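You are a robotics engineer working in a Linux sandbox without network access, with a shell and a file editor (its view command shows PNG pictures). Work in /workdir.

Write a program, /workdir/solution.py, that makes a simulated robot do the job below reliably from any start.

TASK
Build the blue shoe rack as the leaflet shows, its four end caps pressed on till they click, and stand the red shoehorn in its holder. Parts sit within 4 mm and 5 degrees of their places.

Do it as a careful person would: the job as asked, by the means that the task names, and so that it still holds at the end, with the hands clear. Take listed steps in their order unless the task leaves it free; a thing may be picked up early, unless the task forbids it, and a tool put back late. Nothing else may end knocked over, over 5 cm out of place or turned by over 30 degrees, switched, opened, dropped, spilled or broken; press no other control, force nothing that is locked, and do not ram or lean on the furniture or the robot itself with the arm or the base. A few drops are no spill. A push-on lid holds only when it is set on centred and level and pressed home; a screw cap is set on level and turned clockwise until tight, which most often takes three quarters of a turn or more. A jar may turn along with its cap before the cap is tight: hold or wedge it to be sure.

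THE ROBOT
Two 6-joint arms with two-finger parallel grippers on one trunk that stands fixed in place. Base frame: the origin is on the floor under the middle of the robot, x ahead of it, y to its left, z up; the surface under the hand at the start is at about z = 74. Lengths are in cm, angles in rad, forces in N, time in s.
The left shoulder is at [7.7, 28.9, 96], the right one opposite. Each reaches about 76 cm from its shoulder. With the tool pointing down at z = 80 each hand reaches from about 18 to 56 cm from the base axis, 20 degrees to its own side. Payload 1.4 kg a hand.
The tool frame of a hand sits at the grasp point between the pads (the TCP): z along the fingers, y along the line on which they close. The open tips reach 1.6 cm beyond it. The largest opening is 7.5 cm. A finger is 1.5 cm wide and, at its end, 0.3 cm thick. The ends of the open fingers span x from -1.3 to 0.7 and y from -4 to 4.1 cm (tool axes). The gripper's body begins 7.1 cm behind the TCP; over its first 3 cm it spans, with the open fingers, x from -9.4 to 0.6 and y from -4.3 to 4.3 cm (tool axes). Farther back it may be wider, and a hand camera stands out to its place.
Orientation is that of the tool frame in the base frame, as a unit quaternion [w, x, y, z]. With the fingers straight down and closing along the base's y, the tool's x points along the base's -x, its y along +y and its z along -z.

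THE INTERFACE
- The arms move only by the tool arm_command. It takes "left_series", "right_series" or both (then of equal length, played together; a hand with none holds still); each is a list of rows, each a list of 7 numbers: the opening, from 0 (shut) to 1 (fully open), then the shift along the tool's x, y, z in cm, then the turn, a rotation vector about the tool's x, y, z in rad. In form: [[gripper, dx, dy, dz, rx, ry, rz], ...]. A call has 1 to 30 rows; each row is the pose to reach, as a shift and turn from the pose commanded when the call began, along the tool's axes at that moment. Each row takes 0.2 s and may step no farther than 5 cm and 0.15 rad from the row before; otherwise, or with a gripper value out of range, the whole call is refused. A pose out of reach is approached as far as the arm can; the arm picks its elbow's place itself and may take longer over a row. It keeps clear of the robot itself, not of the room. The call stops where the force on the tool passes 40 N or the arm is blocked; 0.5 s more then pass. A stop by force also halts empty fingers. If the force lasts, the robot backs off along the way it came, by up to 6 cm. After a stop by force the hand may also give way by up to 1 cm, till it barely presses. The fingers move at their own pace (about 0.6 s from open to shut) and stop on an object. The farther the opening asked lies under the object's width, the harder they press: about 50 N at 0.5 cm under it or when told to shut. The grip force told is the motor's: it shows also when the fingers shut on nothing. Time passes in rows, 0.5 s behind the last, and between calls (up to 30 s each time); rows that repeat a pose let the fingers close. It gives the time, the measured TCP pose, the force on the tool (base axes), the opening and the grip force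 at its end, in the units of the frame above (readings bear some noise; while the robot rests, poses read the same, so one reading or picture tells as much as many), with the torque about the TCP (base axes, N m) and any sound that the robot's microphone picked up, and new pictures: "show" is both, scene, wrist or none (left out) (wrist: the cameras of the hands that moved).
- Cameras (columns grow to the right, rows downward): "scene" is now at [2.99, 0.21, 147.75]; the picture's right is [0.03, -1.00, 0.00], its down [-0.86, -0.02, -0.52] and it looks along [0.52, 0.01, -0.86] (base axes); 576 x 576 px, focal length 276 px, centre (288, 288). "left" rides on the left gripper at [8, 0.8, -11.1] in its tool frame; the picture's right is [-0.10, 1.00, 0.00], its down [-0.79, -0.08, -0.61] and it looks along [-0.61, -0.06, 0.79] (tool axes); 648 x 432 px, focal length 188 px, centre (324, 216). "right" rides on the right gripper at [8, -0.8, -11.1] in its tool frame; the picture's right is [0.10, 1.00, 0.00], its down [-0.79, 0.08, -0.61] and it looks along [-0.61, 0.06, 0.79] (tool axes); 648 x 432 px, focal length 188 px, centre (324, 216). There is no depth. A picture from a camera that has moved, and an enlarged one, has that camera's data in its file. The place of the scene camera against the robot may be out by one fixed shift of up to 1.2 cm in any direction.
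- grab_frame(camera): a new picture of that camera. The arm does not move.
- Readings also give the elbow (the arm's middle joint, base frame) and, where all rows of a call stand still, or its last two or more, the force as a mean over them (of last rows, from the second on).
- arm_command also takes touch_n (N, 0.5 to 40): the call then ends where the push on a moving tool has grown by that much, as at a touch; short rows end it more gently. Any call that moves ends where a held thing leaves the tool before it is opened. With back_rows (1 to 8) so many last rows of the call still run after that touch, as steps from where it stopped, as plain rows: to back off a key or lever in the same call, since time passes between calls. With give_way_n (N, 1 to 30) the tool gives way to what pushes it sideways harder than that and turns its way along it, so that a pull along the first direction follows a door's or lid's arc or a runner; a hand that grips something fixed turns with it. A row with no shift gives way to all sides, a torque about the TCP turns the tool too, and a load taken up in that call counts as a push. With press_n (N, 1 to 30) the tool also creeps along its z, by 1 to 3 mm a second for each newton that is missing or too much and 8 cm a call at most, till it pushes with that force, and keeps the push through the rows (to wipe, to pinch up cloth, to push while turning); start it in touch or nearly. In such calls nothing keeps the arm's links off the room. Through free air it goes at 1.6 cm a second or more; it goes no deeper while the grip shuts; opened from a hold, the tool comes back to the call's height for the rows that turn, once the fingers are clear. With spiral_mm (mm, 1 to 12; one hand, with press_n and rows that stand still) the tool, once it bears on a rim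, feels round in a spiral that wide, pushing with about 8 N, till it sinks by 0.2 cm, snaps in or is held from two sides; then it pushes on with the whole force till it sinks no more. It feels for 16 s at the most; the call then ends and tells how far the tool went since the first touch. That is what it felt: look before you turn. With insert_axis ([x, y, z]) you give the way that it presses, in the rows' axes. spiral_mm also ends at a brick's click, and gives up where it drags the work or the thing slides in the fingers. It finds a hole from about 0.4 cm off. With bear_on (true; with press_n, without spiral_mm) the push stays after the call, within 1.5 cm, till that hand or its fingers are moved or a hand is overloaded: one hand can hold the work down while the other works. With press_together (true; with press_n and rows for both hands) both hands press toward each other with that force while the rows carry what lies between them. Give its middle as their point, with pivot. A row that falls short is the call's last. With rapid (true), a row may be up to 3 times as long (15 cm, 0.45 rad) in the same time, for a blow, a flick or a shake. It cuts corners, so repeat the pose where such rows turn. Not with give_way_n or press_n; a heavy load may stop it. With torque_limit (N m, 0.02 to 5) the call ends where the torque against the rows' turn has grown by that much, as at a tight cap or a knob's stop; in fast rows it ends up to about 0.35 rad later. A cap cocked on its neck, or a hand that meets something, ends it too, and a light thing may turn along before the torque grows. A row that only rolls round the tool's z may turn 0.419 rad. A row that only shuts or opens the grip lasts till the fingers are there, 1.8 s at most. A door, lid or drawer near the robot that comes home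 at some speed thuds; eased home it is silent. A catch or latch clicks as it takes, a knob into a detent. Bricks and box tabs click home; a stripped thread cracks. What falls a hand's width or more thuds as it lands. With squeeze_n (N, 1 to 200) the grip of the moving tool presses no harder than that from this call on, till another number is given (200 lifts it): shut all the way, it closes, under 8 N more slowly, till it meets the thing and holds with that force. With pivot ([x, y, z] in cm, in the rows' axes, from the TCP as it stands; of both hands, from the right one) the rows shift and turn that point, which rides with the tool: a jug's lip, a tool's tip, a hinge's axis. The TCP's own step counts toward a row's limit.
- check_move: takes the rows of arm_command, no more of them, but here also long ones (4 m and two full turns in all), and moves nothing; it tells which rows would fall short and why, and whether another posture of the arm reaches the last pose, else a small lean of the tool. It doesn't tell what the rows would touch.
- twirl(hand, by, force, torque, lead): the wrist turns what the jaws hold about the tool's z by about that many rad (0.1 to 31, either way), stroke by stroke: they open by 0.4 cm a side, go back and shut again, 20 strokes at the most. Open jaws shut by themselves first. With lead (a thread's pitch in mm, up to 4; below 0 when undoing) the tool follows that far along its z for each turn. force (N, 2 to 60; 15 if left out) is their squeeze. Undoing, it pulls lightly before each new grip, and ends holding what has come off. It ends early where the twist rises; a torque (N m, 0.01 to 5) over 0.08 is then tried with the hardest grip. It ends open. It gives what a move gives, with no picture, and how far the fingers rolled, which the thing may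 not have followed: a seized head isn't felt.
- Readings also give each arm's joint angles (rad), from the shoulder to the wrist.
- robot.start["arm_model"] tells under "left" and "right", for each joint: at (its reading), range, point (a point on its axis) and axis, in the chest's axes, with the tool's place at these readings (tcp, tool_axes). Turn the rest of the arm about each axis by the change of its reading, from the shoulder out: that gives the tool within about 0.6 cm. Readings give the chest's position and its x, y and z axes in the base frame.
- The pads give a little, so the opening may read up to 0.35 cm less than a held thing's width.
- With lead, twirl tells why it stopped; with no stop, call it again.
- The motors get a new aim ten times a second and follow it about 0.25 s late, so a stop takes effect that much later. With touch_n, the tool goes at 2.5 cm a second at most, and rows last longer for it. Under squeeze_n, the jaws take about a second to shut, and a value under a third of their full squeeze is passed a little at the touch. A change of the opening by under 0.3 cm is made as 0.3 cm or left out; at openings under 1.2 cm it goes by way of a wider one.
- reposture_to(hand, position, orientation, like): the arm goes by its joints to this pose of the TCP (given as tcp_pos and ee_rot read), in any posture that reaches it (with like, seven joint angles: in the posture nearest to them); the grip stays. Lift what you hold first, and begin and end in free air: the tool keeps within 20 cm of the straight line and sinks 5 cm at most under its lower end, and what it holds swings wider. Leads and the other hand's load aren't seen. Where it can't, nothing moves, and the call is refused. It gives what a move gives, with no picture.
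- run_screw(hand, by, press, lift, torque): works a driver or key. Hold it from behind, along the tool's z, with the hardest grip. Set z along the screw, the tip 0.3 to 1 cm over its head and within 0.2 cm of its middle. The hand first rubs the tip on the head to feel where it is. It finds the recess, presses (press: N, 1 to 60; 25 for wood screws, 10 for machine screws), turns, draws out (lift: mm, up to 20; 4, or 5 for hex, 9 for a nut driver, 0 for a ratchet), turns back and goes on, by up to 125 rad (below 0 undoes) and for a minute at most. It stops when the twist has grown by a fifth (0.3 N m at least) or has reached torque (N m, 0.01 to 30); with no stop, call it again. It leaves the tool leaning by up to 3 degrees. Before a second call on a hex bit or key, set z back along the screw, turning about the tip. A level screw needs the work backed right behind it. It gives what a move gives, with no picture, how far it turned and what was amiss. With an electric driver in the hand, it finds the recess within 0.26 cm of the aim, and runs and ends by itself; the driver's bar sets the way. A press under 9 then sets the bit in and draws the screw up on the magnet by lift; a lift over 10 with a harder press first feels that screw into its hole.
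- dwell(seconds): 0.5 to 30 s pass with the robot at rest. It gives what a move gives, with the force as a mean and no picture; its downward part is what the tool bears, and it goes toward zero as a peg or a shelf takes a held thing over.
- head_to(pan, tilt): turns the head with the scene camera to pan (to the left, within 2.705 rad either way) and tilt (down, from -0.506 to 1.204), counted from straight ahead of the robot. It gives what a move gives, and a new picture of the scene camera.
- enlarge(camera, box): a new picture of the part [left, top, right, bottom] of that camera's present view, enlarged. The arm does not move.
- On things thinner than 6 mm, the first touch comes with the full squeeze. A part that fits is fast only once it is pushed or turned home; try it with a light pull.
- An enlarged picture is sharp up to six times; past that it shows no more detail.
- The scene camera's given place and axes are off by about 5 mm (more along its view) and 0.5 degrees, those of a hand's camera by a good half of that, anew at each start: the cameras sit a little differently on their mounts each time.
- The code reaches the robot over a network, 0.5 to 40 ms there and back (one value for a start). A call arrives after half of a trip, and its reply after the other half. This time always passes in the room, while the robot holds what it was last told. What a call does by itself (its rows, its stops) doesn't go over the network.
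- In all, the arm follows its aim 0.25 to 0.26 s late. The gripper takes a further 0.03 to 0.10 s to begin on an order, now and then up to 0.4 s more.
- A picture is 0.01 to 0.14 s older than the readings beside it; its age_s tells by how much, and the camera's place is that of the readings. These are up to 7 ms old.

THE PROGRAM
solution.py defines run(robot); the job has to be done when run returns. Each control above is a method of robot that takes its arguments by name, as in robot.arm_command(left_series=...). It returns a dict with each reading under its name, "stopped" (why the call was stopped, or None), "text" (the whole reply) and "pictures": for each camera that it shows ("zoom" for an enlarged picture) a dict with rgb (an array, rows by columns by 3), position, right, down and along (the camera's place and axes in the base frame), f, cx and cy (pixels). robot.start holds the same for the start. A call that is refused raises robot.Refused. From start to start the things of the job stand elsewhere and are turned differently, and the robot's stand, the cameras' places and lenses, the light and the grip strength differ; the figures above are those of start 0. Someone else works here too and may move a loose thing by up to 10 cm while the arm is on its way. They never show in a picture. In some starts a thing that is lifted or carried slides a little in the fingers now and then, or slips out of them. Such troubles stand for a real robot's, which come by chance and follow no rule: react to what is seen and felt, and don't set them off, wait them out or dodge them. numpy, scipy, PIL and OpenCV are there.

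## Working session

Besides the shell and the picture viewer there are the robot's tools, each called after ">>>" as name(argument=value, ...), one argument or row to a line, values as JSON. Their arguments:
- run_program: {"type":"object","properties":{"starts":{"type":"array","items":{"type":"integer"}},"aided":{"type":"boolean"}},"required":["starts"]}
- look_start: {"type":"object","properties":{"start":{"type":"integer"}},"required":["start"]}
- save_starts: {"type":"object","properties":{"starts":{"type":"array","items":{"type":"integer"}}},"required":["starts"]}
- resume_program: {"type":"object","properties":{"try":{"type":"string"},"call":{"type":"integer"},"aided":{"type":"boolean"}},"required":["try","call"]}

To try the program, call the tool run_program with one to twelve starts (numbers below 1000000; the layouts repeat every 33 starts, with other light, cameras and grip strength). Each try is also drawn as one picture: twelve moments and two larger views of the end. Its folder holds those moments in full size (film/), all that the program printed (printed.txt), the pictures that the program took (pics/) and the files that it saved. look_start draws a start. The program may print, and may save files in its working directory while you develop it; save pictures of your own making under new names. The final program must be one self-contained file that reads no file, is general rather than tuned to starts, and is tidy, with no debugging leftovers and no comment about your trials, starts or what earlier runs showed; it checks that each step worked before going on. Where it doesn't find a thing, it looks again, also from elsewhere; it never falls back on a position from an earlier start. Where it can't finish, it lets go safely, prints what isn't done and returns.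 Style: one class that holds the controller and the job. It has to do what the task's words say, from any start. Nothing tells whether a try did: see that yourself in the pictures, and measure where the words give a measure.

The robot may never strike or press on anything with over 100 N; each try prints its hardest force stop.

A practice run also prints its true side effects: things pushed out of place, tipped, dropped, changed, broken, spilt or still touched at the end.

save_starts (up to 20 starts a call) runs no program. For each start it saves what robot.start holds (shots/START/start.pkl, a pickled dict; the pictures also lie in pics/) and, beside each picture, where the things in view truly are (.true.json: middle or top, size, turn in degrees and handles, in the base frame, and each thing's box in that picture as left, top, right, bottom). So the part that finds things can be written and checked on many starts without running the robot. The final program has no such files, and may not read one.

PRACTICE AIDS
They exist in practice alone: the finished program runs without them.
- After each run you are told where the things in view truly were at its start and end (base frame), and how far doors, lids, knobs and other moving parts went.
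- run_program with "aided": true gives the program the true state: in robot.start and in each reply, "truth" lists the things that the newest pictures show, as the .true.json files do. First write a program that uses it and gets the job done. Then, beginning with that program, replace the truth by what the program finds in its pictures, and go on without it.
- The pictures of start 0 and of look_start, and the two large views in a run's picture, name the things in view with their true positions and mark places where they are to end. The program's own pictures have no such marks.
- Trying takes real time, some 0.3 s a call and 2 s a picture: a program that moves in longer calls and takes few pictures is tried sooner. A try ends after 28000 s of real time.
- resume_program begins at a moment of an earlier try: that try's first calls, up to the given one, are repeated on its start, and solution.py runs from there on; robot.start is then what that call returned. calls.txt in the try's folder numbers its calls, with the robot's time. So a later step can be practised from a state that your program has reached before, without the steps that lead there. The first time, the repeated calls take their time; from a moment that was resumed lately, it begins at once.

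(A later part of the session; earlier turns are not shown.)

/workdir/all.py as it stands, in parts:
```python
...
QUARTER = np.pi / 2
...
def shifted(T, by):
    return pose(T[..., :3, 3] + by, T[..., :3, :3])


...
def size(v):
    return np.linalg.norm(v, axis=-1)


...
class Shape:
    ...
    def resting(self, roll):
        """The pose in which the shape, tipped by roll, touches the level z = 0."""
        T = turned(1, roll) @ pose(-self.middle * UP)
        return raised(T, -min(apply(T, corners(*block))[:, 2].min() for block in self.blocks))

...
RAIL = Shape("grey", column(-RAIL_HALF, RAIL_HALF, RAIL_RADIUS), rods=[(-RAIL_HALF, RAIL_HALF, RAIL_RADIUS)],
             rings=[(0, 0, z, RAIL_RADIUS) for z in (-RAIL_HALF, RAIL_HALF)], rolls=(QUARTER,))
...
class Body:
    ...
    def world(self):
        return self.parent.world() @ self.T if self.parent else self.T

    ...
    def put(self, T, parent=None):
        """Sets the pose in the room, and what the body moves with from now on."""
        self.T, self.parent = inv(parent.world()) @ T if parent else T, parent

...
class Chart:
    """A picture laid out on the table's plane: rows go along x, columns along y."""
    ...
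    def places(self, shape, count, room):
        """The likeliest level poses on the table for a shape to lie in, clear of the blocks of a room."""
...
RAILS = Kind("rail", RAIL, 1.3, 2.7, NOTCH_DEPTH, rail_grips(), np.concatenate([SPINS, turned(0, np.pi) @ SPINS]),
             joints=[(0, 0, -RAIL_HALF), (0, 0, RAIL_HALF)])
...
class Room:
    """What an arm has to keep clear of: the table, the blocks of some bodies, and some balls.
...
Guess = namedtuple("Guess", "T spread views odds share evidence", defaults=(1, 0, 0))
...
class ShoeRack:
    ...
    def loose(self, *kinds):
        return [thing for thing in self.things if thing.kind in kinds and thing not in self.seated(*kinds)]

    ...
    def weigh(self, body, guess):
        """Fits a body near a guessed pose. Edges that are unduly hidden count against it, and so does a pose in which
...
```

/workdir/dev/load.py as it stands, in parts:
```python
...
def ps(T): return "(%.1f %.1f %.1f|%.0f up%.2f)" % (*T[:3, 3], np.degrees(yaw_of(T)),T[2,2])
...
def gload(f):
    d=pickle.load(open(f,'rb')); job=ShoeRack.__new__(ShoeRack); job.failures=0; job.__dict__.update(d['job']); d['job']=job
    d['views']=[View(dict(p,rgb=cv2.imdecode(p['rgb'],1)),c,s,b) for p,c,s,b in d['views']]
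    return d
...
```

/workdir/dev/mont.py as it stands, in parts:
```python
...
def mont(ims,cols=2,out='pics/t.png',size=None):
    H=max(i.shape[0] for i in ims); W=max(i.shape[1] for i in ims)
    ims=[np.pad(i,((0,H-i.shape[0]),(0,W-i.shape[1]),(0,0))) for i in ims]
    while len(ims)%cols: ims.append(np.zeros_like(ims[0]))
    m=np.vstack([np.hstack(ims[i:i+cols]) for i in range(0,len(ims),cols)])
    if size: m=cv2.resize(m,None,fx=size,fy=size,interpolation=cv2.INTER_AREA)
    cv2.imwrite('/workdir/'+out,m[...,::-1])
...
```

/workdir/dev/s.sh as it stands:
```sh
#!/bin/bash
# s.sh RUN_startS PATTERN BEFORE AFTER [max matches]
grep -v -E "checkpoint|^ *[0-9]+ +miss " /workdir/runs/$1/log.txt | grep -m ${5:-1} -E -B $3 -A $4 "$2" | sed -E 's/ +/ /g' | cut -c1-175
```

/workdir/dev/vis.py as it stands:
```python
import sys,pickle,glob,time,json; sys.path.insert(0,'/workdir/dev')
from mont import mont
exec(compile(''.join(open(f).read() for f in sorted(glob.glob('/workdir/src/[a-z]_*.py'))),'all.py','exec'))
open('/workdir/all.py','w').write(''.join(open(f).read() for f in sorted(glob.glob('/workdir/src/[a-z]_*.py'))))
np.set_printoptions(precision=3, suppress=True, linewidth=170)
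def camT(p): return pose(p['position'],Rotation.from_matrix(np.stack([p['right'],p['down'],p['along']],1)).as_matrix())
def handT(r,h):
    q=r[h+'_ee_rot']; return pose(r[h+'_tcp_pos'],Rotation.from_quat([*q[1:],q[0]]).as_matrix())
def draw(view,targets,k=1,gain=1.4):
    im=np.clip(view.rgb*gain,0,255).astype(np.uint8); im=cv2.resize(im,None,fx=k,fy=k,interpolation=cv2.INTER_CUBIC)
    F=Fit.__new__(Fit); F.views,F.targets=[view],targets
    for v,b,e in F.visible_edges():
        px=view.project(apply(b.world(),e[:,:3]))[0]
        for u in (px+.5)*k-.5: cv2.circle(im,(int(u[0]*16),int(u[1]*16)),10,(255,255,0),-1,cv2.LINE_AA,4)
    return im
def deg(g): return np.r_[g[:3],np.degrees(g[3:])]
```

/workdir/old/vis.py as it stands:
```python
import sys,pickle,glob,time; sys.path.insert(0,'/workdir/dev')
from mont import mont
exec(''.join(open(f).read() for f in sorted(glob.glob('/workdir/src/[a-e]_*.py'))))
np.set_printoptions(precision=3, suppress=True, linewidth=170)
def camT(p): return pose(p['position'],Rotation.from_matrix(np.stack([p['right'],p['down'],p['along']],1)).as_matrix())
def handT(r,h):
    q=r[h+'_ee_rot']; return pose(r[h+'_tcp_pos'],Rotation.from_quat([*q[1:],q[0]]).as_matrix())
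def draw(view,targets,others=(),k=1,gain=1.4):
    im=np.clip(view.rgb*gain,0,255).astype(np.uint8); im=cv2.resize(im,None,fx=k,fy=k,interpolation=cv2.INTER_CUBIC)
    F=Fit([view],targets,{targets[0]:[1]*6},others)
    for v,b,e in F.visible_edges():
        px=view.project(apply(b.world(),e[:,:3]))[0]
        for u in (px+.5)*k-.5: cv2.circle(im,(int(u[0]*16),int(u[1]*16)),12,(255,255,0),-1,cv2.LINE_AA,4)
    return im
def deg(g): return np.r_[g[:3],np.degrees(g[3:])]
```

```bash
cd /workdir/dev; cat > r1.py <<'E'
from load import *
ims=[]
for f in ('025_start52/g014','025_start67/g018'):
    d=gload('/workdir/runs/%s.pkl'%f); job,b=d['job'],d['body']; v=d['views'][0]; views=d['views'][1:4]
    ch=Chart(v,job.things+job.scenery); place=next(ch.places(RAIL,4,Room(job.scenery)))
    ray=v.camera.world()[:3,3]-place[:3,3]
    g=job.weigh(b,Guess(shifted(place,1.5*ray/ray[2])@RAIL.resting(QUARTER),job.TOSSED,views,1)); b.put(g.T); print(ps(g.T),g.share)
    print([(np.round(t['centre'],1)) for t in d['truth'] if 'rail' in t['name'] and t['centre'][1]>15], [ps(r.world()) for r in job.loose(RAILS)])
    ims+=[cv2.resize(draw(w,[b],1,1.3),(520,int(520*w.size[1]/w.size[0]))) for w in views]
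mont(ims,3)
E
python3 r1.py
```

```text
(48.6 28.6 75.1|-177 up-0.04) 0.5114709851551957
[array([47.5, 44.8, 76. ]), array([49.4, 28.9, 76.5]), array([49.9, 24.6, 76.8]), array([47.5, 44.8, 76. ]), array([49.4, 28.9, 76.5]), array([49.9, 24.6, 76.8]), array([47.5, 44.8, 76. ]), array([49.4, 28.9, 76.5]), array([49.9, 24.6, 76.8]), array([47.5, 44.8, 76. ]), array([49.4, 28.9, 76.5]), array([49.9, 24.6, 76.8]), array([47.5, 44.8, 76. ]), array([49.4, 28.9, 76.5]), array([49.9, 24.6, 76.8]), array([47.5, 44.8, 76. ]), array([49.4, 28.9, 76.5]), array([49.9, 24.6, 76.8]), array([47.5, 44.8, 76. ]), array([49.4, 28.9, 76.5]), array([49.9, 24.6, 76.8]), array([47.5, 44.8, 76. ]), array([49.4, 28.9, 76.5]), array([49.9, 24.6, 76.8]), array([47.5, 44.8, 76. ]), array([49.4, 28.9, 76.5]), array([49.9, 24.6, 76.8]), array([47.5, 44.8, 76. ]), array([49.4, 28.9, 76.5]), array([49.9, 24.6, 76.8]), array([47.5, 44.8, 76. ]), array([49.4, 28.9, 76.5]), array([49.9, 24.6, 76.8]), array([47.5, 44.8, 76. ]), array([49.4, 28.9, 76.5]), array([49.9, 24.6, 76.8]), array([47.5, 44.8, 76. ]), array([49.4, 28.9, 76.5]), array([49.9, 24.6, 76.8]), array([47.5, 44.8, 76. ]), array([49.4, 28.9, 76.5]), array([49.9, 24.6, 76.8]), array([47.5, 44.8, 76. ]), array([49.4, 28.9, 76.5]), array([49.9, 24.6, 76.8]), array([47.5, 44.8, 76. ]), array([49.4, 28.9, 76.5]), array([49.9, 24.6, 76.8]), array([47.5, 44.8, 76. ]), array([49.4, 28.9, 76.5]), array([49.9, 24.6, 76.8]), array([47.5, 44.8, 76. ]), array([49.4, 28.9, 76.5]), array([49.9, 24.6, 76.8]), array([47.5, 44.8, 76. ]), array([49.4, 28.9, 76.5]), array([49.9, 24.6, 76.8])] ['(47.3 44.4 76.0|-177 up-0.00)', '(42.1 3.3 74.6|129 up0.00)']
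(54.4 25.8 75.2|-15 up-0.06) 0.5685534591194968
[array([55.6, 37.9, 76. ]), array([55.2, 26.2, 76.5]), array([53.2, 18.9, 76.5]), array([52.7, 16.4, 76. ]), array([55.6, 37.9, 76. ]), array([55.2, 26.2, 76.5]), array([53.2, 18.9, 76.5]), array([52.7, 16.4, 76. ]), array([55.6, 37.9, 76. ]), array([55.2, 26.2, 76.5]), array([53.2, 18.9, 76.5]), array([52.7, 16.4, 76. ]), array([55.6, 37.9, 76. ]), array([55.2, 26.2, 76.5]), array([53.2, 18.9, 76.5]), array([52.7, 16.4, 76. ]), array([55.6, 37.9, 76. ]), array([55.2, 26.2, 76.5]), array([53.2, 18.9, 76.5]), array([52.7, 16.4, 76. ]), array([55.6, 37.9, 76. ]), array([55.2, 26.2, 76.5]), array([53.2, 18.9, 76.5]), array([52.7, 16.4, 76. ]), array([55.6, 37.9, 76. ]), array([55.2, 26.2, 76.5]), array([53.2, 18.9, 76.5]), array([52.7, 16.4, 76. ]), array([55.6, 37.9, 76. ]), array([55.2, 26.2, 76.5]), array([53.2, 18.9, 76.5]), array([52.7, 16.4, 76. ]), array([55.6, 37.9, 76. ]), array([55.2, 26.2, 76.5]), array([53.2, 18.9, 76.5]), array([52.7, 16.4, 76. ]), array([55.6, 37.9, 76. ]), array([55.2, 26.2, 76.5]), array([53.2, 18.9, 76.5]), array([52.7, 16.4, 76. ]), array([55.6, 37.9, 76. ]), array([55.2, 26.2, 76.5]), array([53.2, 18.9, 76.5]), array([52.7, 16.4, 76. ]), array([55.6, 37.9, 76. ]), array([55.2, 26.2, 76.5]), array([53.2, 18.9, 76.5]), array([52.7, 16.4, 76. ]), array([55.6, 37.9, 76. ]), array([55.2, 26.2, 76.5]), array([53.2, 18.9, 76.5]), array([52.7, 16.4, 76. ]), array([55.6, 37.9, 76. ]), array([55.2, 26.2, 76.5]), array([53.2, 18.9, 76.5]), array([52.7, 16.4, 76. ]), array([55.6, 37.9, 76. ]), array([55.2, 26.2, 76.5]), array([53.2, 18.9, 76.5]), array([52.7, 16.4, 76. ]), array([55.6, 37.9, 76. ]), array([55.2, 26.2, 76.5]), array([53.2, 18.9, 76.5]), array([52.7, 16.4, 76. ]), array([55.6, 37.9, 76. ]),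 array([55.2, 26.2, 76.5]), array([53.2, 18.9, 76.5]), array([52.7, 16.4, 76. ]), array([55.6, 37.9, 76. ]), array([55.2, 26.2, 76.5]), array([53.2, 18.9, 76.5]), array([52.7, 16.4, 76. ]), array([55.6, 37.9, 76. ]), array([55.2, 26.2, 76.5]), array([53.2, 18.9, 76.5]), array([52.7, 16.4, 76. ]), array([55.6, 37.9, 76. ]), array([55.2, 26.2, 76.5]), array([53.2, 18.9, 76.5]), array([52.7, 16.4, 76. ]), array([55.6, 37.9, 76. ]), array([55.2, 26.2, 76.5]), array([53.2, 18.9, 76.5]), array([52.7, 16.4, 76. ]), array([55.6, 37.9, 76. ]), array([55.2, 26.2, 76.5]), array([53.2, 18.9, 76.5]), array([52.7, 16.4, 76. ]), array([55.6, 37.9, 76. ]), array([55.2, 26.2, 76.5]), array([53.2, 18.9, 76.5]), array([52.7, 16.4, 76. ]), array([55.6, 37.9, 76. ]), array([55.2, 26.2, 76.5]), array([53.2, 18.9, 76.5]), array([52.7, 16.4, 76. ])] ['(51.9 15.9 76.0|114 up-0.00)', '(54.9 37.4 76.0|114 up-0.00)', '(44.6 -3.0 74.7|126 up-0.00)']
```

View /workdir/pics/t.png

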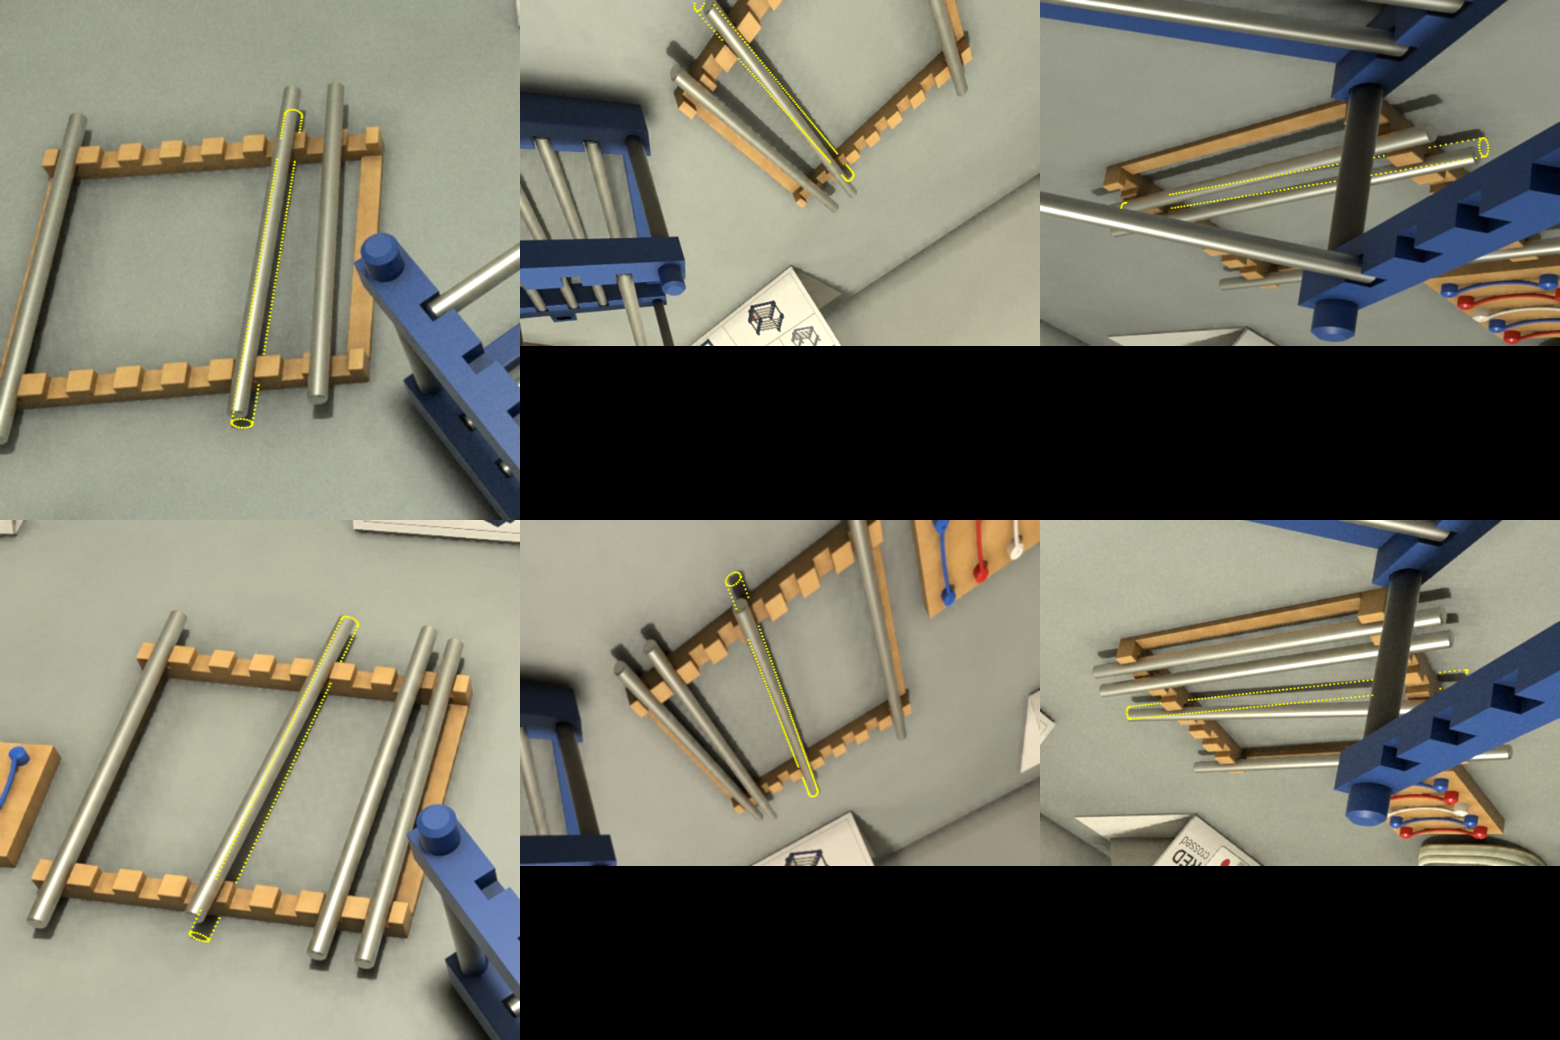

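```bash
cd /workdir; dev/s.sh 025_start37 'FORCED.*FRAME' 1 95 1 | grep -v -E "OK (TRAY|STAND|CAP|FOOT)|obs none|INSPECT|inspect|path " | cut -c1-140
```

```text
 697 FORCED DROP 8.8 FRAME(63.1 -38.4 83.6|103)
 700 lose FRAME(63.4 -38.5 84.0|103) c458
 702 fingers 3.85 -> 3.8 F [ 4.8 -1.2 -0.1]
 702 cmd 6 {} at [ 66.66 -37.74 86.56] lag [-0.08 -0.08 -0.38] F [ 4.8 -1.2 -0.1] w 3.8 None | 
 702 !! Setback the side frame slipped out of the fingers
 702 !! Setback the side frame slipped out of the fingers
 702 review c459
 714 obs#109 OK FRAME 0.94/434 moved 0.00 | FRAME err [-0.06 -0.06 0. ]
 714 scan None c473
 714 obs#114 FAIL FRAME 0.09/996 FOOT 0.94/1956 moved 0.00 | FRAME err [-25.36 27.39 15.8 ]
 714 guesses FRAME (62.8 -35.2 74.0|-45) 3 56/14 66/141 57/23 49/-85 87/369 78/224 90/328 96/480
 714 search g011
 714 obs#115 OK FRAME 0.97/980 moved 0.01 | FRAME err [-0.14 0. 0. ]
 714 find FRAME(62.4 -35.0 76.6|-43) => True
 714 fit_part side frame(-13.5 0.0 15.8|180) c480
 714 handiness FRAME(56.3 -16.7 74.0|-85) => 0.58
 714 stopover FRAME(56.3 -16.7 74.0|-85) => Plan(3.3 right FRAME@(52.2 -17.0 76.2|h5 t10 l0) ->(25.0 -32.0 74.0|180))
 714 handiness FRAME(54.8 16.7 75.8|-98) => 11.42
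 714 stopover FRAME(62.4 -35.0 76.6|-43) => Plan(45.0 right FRAME@(67.0 -30.1 76.4|h47 t45 l-0) ->(54.8 16.9 76.9|-100))
 714 next_move (31.0 10.8 89.8|118) => Plan(3.3 right FRAME@(52.2 -17.0 76.2|h5 t10 l0) ->(25.0 -32.0 74.0|180))
 714 shift Plan(3.3 right FRAME@(52.2 -17.0 76.2|h5 t10 l0) ->(25.0 -32.0 74.0|180)) c480
 714 pick Plan(3.3 right FRAME@(52.2 -17.0 76.2|h5 t10 l0) ->(25.0 -32.0 74.0|180)) c480
 734 obs#116 OK FRAME 0.89/287 moved 0.09 | FRAME err [-0.05 -0.02 0. ]
 737 settle x1 [ 0.17 -0.06 0.04]
 739 obs#117 OK FRAME 0.77/210 moved 0.17 | FRAME err [-0.04 -0.09 0. ]
 741 fingers 0 -> 2.53 F [-7.8 -1.4 1.6]
 743 obs#118 OK FRAME 0.91/195 moved 0.04 | FRAME err [-0.01 -0. 0.16]
 743 set_down right (25.0 -32.0 74.0|180) c489
 766 obs#119 OK FRAME 0.93/196 moved 0.01 | FRAME err [-0.07 0.02 0.06]
 771 let_go right None c497
 773 fingers 3.59 -> 3.63 F [ 1. -0.4 -1. ]
 777 obs#120 OK FRAME 0.97/287 moved 0.18 | FRAME err [ 0.03 -0.05 0. ]
 777 next_move (31.0 10.8 89.8|118) => Plan(2.5 right FRAME@(24.9 -28.4 76.1|h90 t30 l0) ->(31.0 10.8 89.8|118))
 777 pick Plan(2.5 right FRAME@(24.9 -28.4 76.1|h90 t30 l0) ->(31.0 10.8 89.8|118)) c500
 784 cmd 24 {} at [ 21.35 -26.45 86.16] lag [ 2.96 -1.01 0.66] F [-3.3 -0.4 -0.1] w 3.93 None | right hand out of reach, approached as far a
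 785 cmd 24 {} at [ 21.33 -26.46 86.17] lag [ 3.7 -4.13 -4.56] F [-2.9 -0.1 -0.8] w 3.93 None | right hand out of reach, approached as far a
 786 cmd 6 {} at [ 21.33 -26.48 86.16] lag [ 3.06 -4.71 -5.61] F [-0.9 -0.4 1. ] w 3.93 None | right hand out of reach, approached as far as
 786 obs#121 OK FRAME 0.96/358 moved 0.13 | FRAME err [-0.08 -0.01 0. ]
 787 cmd 24 {} at [ 21.33 -26.48 86.16] lag [ 0.68 -1.08 -1.14] F [-1.1 0.8 0.5] w 3.93 None | right hand out of reach, approached as far as
 788 cmd 24 {} at [ 21.33 -26.48 86.16] lag [ 1.38 -2.2 -2.29] F [-0.6 -0.2 1.6] w 3.93 None | right hand out of reach, approached as far as
 789 cmd 24 {} at [ 21.33 -26.48 86.16] lag [ 2.12 -3.36 -3.45] F [-0.4 0.6 1.5] w 3.93 None | right hand out of reach, approached as far as
 790 cmd 24 {} at [ 21.33 -26.48 86.16] lag [ 2.9 -4.54 -4.62] F [-0.1 -0.6 1.6] w 3.93 None | right hand out of reach, approached as far as
 792 cmd 24 {} at [ 21.33 -26.48 86.16] lag [ 2.94 -4.63 -5.72] F [-0.6 0.8 0.1] w 3.93 None | right hand out of reach, approached as far as
 793 cmd 23 {} at [ 21.33 -26.48 86.16] lag [ 2.94 -4.63 -5.72] F [-1.4 0. 0.1] w 3.93 None | right hand out of reach, approached as far as 
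 794 cmd 23 {} at [ 21.33 -26.48 86.16] lag [ 2.94 -4.63 -5.72] F [0. 0.9 1. ] w 3.93 None | right hand out of reach, approached as far as t
 795 cmd 23 {} at [ 21.33 -26.48 86.16] lag [ 2.94 -4.63 -5.72] F [-0.8 0.1 1.1] w 3.93 None | right hand out of reach, approached as far as
 796 cmd 23 {} at [ 21.33 -26.48 86.16] lag [ 2.94 -4.63 -5.72] F [0. 0.1 1.4] w 3.93 None | right hand out of reach, approached as far as t
 796 settle x11 [-3.19 4.3 5.7 ]
 796 obs#122 OK FRAME 0.96/358 moved 0.00 | FRAME err [-0.1 -0.01 0. ]
 797 cmd 24 {} at [ 21.33 -26.48 86.16] lag [ 0.97 -1.54 -1.68] F [-0.9 -0.1 1.1] w 3.93 None | right hand out of reach, approached as far a
 798 cmd 24 {} at [ 21.33 -26.48 86.16] lag [ 1.67 -2.66 -2.79] F [0.2 0.9 1. ] w 3.93 None | right hand out of reach, approached as far as 
 799 cmd 24 {} at [ 21.33 -26.48 86.16] lag [ 2.42 -3.81 -3.91] F [-1.7 -0.1 0.9] w 3.93 None | right hand out of reach, approached as far a
 800 cmd 19 {} at [ 21.33 -26.48 86.16] lag [ 2.97 -4.63 -4.72] F [-1.5 -0.6 0.6] w 3.93 None | right hand out of reach, approached as far a
 801 cmd 24 {} at [ 21.33 -26.48 86.16] lag [ 2.94 -4.63 -5.72] F [-0.5 -0.1 0.3] w 3.93 None | right hand out of reach, approached as far a
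 802 cmd 23 {} at [ 21.33 -26.48 86.16] lag [ 2.94 -4.63 -5.72] F [0.3 0. 0.1] w 3.93 None | right hand out of reach, approached as far as t
 803 cmd 23 {} at [ 21.33 -26.48 86.16] lag [ 2.94 -4.63 -5.72] F [-1.3 0.1 0.6] w 3.93 None | right hand out of reach, approached as far as
 804 cmd 23 {} at [ 21.33 -26.48 86.16] lag [ 2.94 -4.63 -5.72] F [-1.2 0.7 1. ] w 3.93 None | right hand out of reach, approached as far as
 804 cmd 23 {} at [ 21.33 -26.48 86.16] lag [ 2.94 -4.63 -5.72] F [-0.8 0.2 1.3] w 3.93 None | right hand out of reach, approached as far as
 804 settle x10 [-3.18 4.3 5.71]
 804 obs#123 OK FRAME 0.95/359 moved 0.00 | FRAME err [-0.11 -0.01 0. ]
 806 cmd 24 {} at [ 21.33 -26.48 86.16] lag [ 0.97 -1.54 -1.68] F [-1.7 0.7 0.6] w 3.93 None | right hand out of reach, approached as far as
 807 cmd 24 {} at [ 21.33 -26.48 86.16] lag [ 1.67 -2.66 -2.79] F [-1. -0.2 0.9] w 3.93 None | right hand out of reach, approached as far as
 808 cmd 24 {} at [ 21.33 -26.48 86.16] lag [ 2.41 -3.81 -3.92] F [-1.6 0.4 0.5] w 3.93 None | right hand out of reach, approached as far as
 809 cmd 19 {} at [ 21.33 -26.48 86.16] lag [ 2.97 -4.64 -4.72] F [-1.5 1. 1. ] w 3.93 None | right hand out of reach, approached as far as 
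 810 cmd 24 {} at [ 21.33 -26.48 86.16] lag [ 2.94 -4.63 -5.72] F [ 0.1 -0.1 1.4] w 3.93 None | right hand out of reach, approached as far a
 811 cmd 23 {} at [ 21.33 -26.48 86.16] lag [ 2.94 -4.63 -5.72] F [-1. -0.1 1.3] w 3.93 None | right hand out of reach, approached as far as
 812 cmd 23 {} at [ 21.33 -26.48 86.16] lag [ 2.94 -4.63 -5.72] F [-0.6 -0.3 -0.2] w 3.93 None | right hand out of reach, approached as far 
 812 cmd 23 {} at [ 21.33 -26.48 86.16] lag [ 2.94 -4.63 -5.72] F [0. 0.5 0.1] w 3.93 None | right hand out of reach, approached as far as t
 813 cmd 23 {} at [ 21.33 -26.48 86.16] lag [ 2.94 -4.63 -5.72] F [-0.4 -0.5 0.9] w 3.93 None | right hand out of reach, approached as far a
 813 settle x10 [-3.17 4.3 5.71]
 814 cmd 24 {} at [ 21.33 -26.48 86.16] lag [ 0.97 -0.9 -3.26] F [-0.6 -0.2 -0.2] w 3.93 None | right hand out of reach, approached as far a
 815 cmd 24 {} at [ 21.33 -26.48 86.16] lag [ 1.68 -1.37 -5.95] F [-0.6 -0.8 0.6] w 3.93 None | right hand out of reach, approached as far a
 816 cmd 24 {} at [ 21.33 -26.48 86.16] lag [ 2.42 -1.86 -8.65] F [-1.2 -0.3 1.5] w 3.93 None | right hand out of reach, approached as far a
 818 cmd 13 {} at [ 21.33 -26.48 86.16] lag [ 2.78 -2.09 -9.88] F [-0.8 -0.6 0.6] w 3.93 None | right hand out of reach, approached as far a
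 818 obs#124 OK FRAME 0.94/357 moved 0.00 | FRAME err [-0.12 -0.01 0. ]
 819 cmd 24 {} at [ 21.33 -26.48 86.16] lag [ 0.69 -0.5 -2.37] F [-1.6 -0.2 1.3] w 3.93 None | right hand out of reach, approached as far as
 820 cmd 24 {} at [ 21.33 -26.48 86.16] lag [ 1.41 -1.05 -4.75] F [-1.8 0. 1.1] w 3.93 None | right hand out of reach, approached as far as 
 821 cmd 24 {} at [ 21.33 -26.48 86.16] lag [ 2.17 -1.63 -7.14] F [-0.6 -0.4 1.8] w 3.93 None | right hand out of reach, approached as far a
 822 cmd 21 {} at [ 21.33 -26.48 86.16] lag [ 2.81 -2.1 -9.03] F [-0.1 0.9 -0.1] w 3.93 None | right hand out of reach, approached as far as
 823 cmd 24 {} at [ 21.33 -26.48 86.16] lag [ 2.78 -2.09 -10.03] F [-0.9 0.3 0.7] w 3.93 None | right hand out of reach, approached as far a
 824 cmd 23 {} at [ 21.33 -26.48 86.16] lag [ 2.78 -2.09 -10.03] F [-0.6 0. -0.3] w 3.93 None | right hand out of reach, approached as far a
 825 cmd 23 {} at [ 21.33 -26.48 86.16] lag [ 2.78 -2.09 -10.03] F [-1.1 0.4 -0.6] w 3.93 None | right hand out of reach, approached as far 
 826 cmd 23 {} at [ 21.33 -26.48 86.16] lag [ 2.78 -2.09 -10.03] F [-0.5 0.5 0.6] w 3.93 None | right hand out of reach, approached as far a
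```

```bash
cd /workdir; dev/s.sh 025_start38 'make_way' 1 230 1 | grep -v -E "OK (TRAY|STAND|FRAME|FOOT)|obs none|INSPECT|inspect|path |handiness|!! Setback" | cut -c1-150 | head -90
```

```text
 526 make_way c323
 526 stopover CAP(41.0 -29.2 74.0|-0) => Plan(8.8 right CAP@(40.6 -28.6 75.8|h-60 t44 l0) ->(45.0 16.0 74.0|0))
 526 shift Plan(8.8 right CAP@(40.6 -28.6 75.8|h-60 t44 l0) ->(45.0 16.0 74.0|0)) c323
 526 pick Plan(8.8 right CAP@(40.6 -28.6 75.8|h-60 t44 l0) ->(45.0 16.0 74.0|0)) c323
 546 obs#90 OK CAP 0.90/151 moved 0.22 
 551 settle x2 [ 0.1 -0.02 0.18]
 554 obs#91 FAIL CAP 0.30/137 moved 0.00 
 554 obs#92 FAIL CAP 0.29/136 moved 0.00 
 554 obs#93 FAIL CAP 0.29/136 moved 0.00 
 556 fingers 3.8 -> 3.88 F [-2.1 0.1 2.4]
 559 lose CAP(41.0 -29.3 74.0|-0) c333
 559 review c333
 574 obs#98 OK CAP 0.97/174 moved 0.00 
 574 obs#99 OK CAP 0.88/172 moved 0.00 
 574 obs#100 OK CAP 0.92/174 moved 0.00 
 574 scan None c347
 574 guesses CAP (40.8 -29.6 74.0|180) 3 95/190 95/190 41/-60 34/-87 42/-54 35/-82 37/-71 35/-84 44/-53 43/-58 72/79 72/79
 574 search g011
 574 obs#102 OK CAP 0.85/480 moved 0.02 
 574 find CAP(41.0 -29.2 74.0|180) => True
 574 make_way c351
 574 stopover CAP(41.0 -29.2 74.0|180) => Plan(8.8 right CAP@(40.6 -28.6 75.8|h-60 t44 l0) ->(45.0 16.0 74.0|0))
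 574 shift Plan(8.8 right CAP@(40.6 -28.6 75.8|h-60 t44 l0) ->(45.0 16.0 74.0|0)) c351
 574 pick Plan(8.8 right CAP@(40.6 -28.6 75.8|h-60 t44 l0) ->(45.0 16.0 74.0|0)) c351
 599 obs#103 OK CAP 0.93/151 moved 0.09 
 602 settle x1 [ 0.07 -0.12 0.25]
 605 obs#104 FAIL CAP 0.46/138 moved 0.00 
 605 obs#105 FAIL CAP 0.46/138 moved 0.00 
 605 obs#106 FAIL CAP 0.46/138 moved 0.00 
 607 fingers 3.8 -> 3.88 F [-0.1 0.1 2.2]
 610 lose CAP(41.0 -29.2 74.0|180) c360
 610 review c360
 626 obs#111 OK CAP 0.96/174 moved 0.00 
 626 obs#112 OK CAP 0.89/172 moved 0.00 
 626 obs#113 OK CAP 0.91/174 moved 0.00 
 626 scan None c374
 626 guesses CAP (40.8 -29.6 74.0|180) 3 96/196 96/197 42/-58 39/-66 40/-64 35/-82 35/-76 43/-51 45/-47 41/-69 73/82 73/81
 626 search g012
 626 obs#115 OK CAP 0.96/479 moved 0.02 
 626 find CAP(40.9 -29.2 74.0|0) => True
 626 make_way c378
 626 stopover CAP(40.9 -29.2 74.0|0) => Plan(8.8 right CAP@(40.6 -28.6 75.8|h-60 t44 l-0) ->(45.0 16.0 74.0|0))
 626 shift Plan(8.8 right CAP@(40.6 -28.6 75.8|h-60 t44 l-0) ->(45.0 16.0 74.0|0)) c378
 626 pick Plan(8.8 right CAP@(40.6 -28.6 75.8|h-60 t44 l-0) ->(45.0 16.0 74.0|0)) c378
 649 obs#116 OK CAP 0.91/151 moved 0.06 
 654 settle x2 [-0.05 -0. 0.04]
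 657 obs#117 FAIL CAP 0.41/138 moved 0.00 
 657 obs#118 FAIL CAP 0.41/139 moved 0.00 
 657 obs#119 FAIL CAP 0.41/139 moved 0.00 
 659 fingers 3.8 -> 3.88 F [-0.3 0.8 2. ]
 662 lose CAP(41.0 -29.2 74.0|-0) c388
 662 review c388
 678 obs#124 OK CAP 0.96/174 moved 0.00 
 678 obs#125 OK CAP 0.89/172 moved 0.00 
 678 obs#126 OK CAP 0.92/174 moved 0.00 
 678 scan None c402
 678 guesses CAP (40.8 -29.6 74.0|180) 3 95/191 95/192 42/-56 42/-55 40/-61 34/-85 37/-70 46/-38 45/-47 43/-63 73/81 73/81
 678 search g013
 678 obs#128 OK CAP 0.95/480 moved 0.02 
 678 find CAP(40.9 -29.2 74.0|0) => True
 678 make_way c406
 678 stopover CAP(40.9 -29.2 74.0|0) => Plan(5.1 right CAP@(40.9 -29.2 76.1|h60 t0 l-0) ->(25.0 -14.0 74.0|0))
 678 shift Plan(5.1 right CAP@(40.9 -29.2 76.1|h60 t0 l-0) ->(25.0 -14.0 74.0|0)) c406
 678 pick Plan(5.1 right CAP@(40.9 -29.2 76.1|h60 t0 l-0) ->(25.0 -14.0 74.0|0)) c406
 694 obs#129 OK CAP 0.74/160 moved 0.04 
 697 settle x1 [ 0.02 -0.06 0.01]
 699 obs#130 FAIL CAP 0.19/154 moved 0.00 
 699 obs#131 OK CAP 0.73/152 moved 0.80 
 700 cmd 10 {} at [ 40.98 -29.43 78.2 ] lag [-0.37 -0.16 -2.82] F [-2.1 4. 17.3] w 3.86 stopped in row 2 (right hand): the force on the tool passed it
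 702 fingers 3.8 -> 3.86 F [-1.7 3.7 16.8]
 704 lose CAP(40.6 -29.4 73.8|0) c415
 704 review c415
 712 obs#136 OK CAP 0.96/174 moved 0.00 
 712 obs#137 OK CAP 0.88/172 moved 0.00 
 712 obs#138 OK CAP 0.92/174 moved 0.00 
 712 scan None c428
 712 guesses CAP (40.8 -29.6 74.0|180) 3 94/189 95/190 39/-68 42/-55 39/-66 39/-67 37/-70 54/-2 44/-54 49/-29 72/79 72/78
 712 search g014
 712 obs#140 OK CAP 0.95/479 moved 0.02 
 712 find CAP(40.9 -29.2 74.0|-0) => True
 712 make_way c432
 712 stopover CAP(40.9 -29.2 74.0|-0) => Plan(5.1 right CAP@(40.9 -29.2 76.1|h60 t0 l-0) ->(25.0 -14.0 74.0|0))
 712 shift Plan(5.1 right CAP@(40.9 -29.2 76.1|h60 t0 l-0) ->(25.0 -14.0 74.0|0)) c432
 712 pick Plan(5.1 right CAP@(40.9 -29.2 76.1|h60 t0 l-0) ->(25.0 -14.0 74.0|0)) c432
 730 obs#141 OK CAP 0.72/161 moved 0.06 
 732 settle x1 [-0.11 -0.03 0.08]
 735 obs#142 FAIL CAP 0.24/154 moved 0.00 
 735 obs#143 OK CAP 0.80/150 moved 0.77 
 736 cmd 10 {} at [ 41.01 -29.4 78.2 ] lag [-0.4 -0.2 -2.76] F [-2.2 2.8 16.4] w 3.86 stopped in row 2 (right hand): the force on the tool passed its 
 738 fingers 3.8 -> 3.86 F [-2.4 3.8 16.2]
```

```bash
cd /workdir && ls && wc -l src/*.py dev/*.py dev/*.sh | tail -80
```

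```text
__pycache__
all.py
dev
old
pics
runs
shots
solution.py
src
start0
   119 src/a_geom.py
   178 src/b_shapes.py
   344 src/c_fit.py
   158 src/d_kin.py
    83 src/e_find.py
   224 src/e_plan.py
   839 src/f_job.py
    43 dev/base.py
    24 dev/d1.py
     7 dev/d2.py
    22 dev/d3.py
   181 dev/debug.py
    59 dev/dims.py
    47 dev/dims2.py
    22 dev/e1.py
     5 dev/e2.py
    19 dev/e3.py
     8 dev/e4.py
    21 dev/e5.py
    53 dev/e6.py
    25 dev/e7.py
    51 dev/e_post.py
    28 dev/e_rep.py
     7 dev/ed.py
    37 dev/exp.py
    20 dev/f1.py
     9 dev/g1.py
    11 dev/g2.py
    26 dev/g3.py
    19 dev/g4.py
    14 dev/h1.py
    17 dev/h2.py
    29 dev/kin_fit.py
    33 dev/lint.py
    29 dev/load.py
    12 dev/mont.py
     6 dev/o.py
    22 dev/p1.py
    35 dev/pk.py
     3 dev/pk2.py
    10 dev/q1.py
     8 dev/q10.py
     6 dev/q11.py
    11 dev/q12.py
     6 dev/q13.py
    20 dev/q14.py
    10 dev/q15.py
     6 dev/q16.py
    13 dev/q2.py
    10 dev/q3.py
    10 dev/q4.py
    34 dev/q5.py
    23 dev/q6.py
    11 dev/q7.py
     9 dev/q8.py
     7 dev/q9.py
    10 dev/r1.py
    15 dev/r2.py
     5 dev/r3.py
    18 dev/rect.py
    15 dev/sh.py
    16 dev/t1.py
    43 dev/t10.py
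    21 dev/t2.py
    15 dev/t3.py
    24 dev/t4.py
    17 dev/t5.py
    24 dev/t6.py
    27 dev/t7.py
    25 dev/t8.py
    20 dev/t9.py
    16 dev/vis.py
    26 dev/x1.py
    18 dev/x1p.py
    11 dev/x1q.py
    21 dev/x2.py
     4 dev/build.sh
    12 dev/resume.sh
     3 dev/s.sh
  3489 total
```

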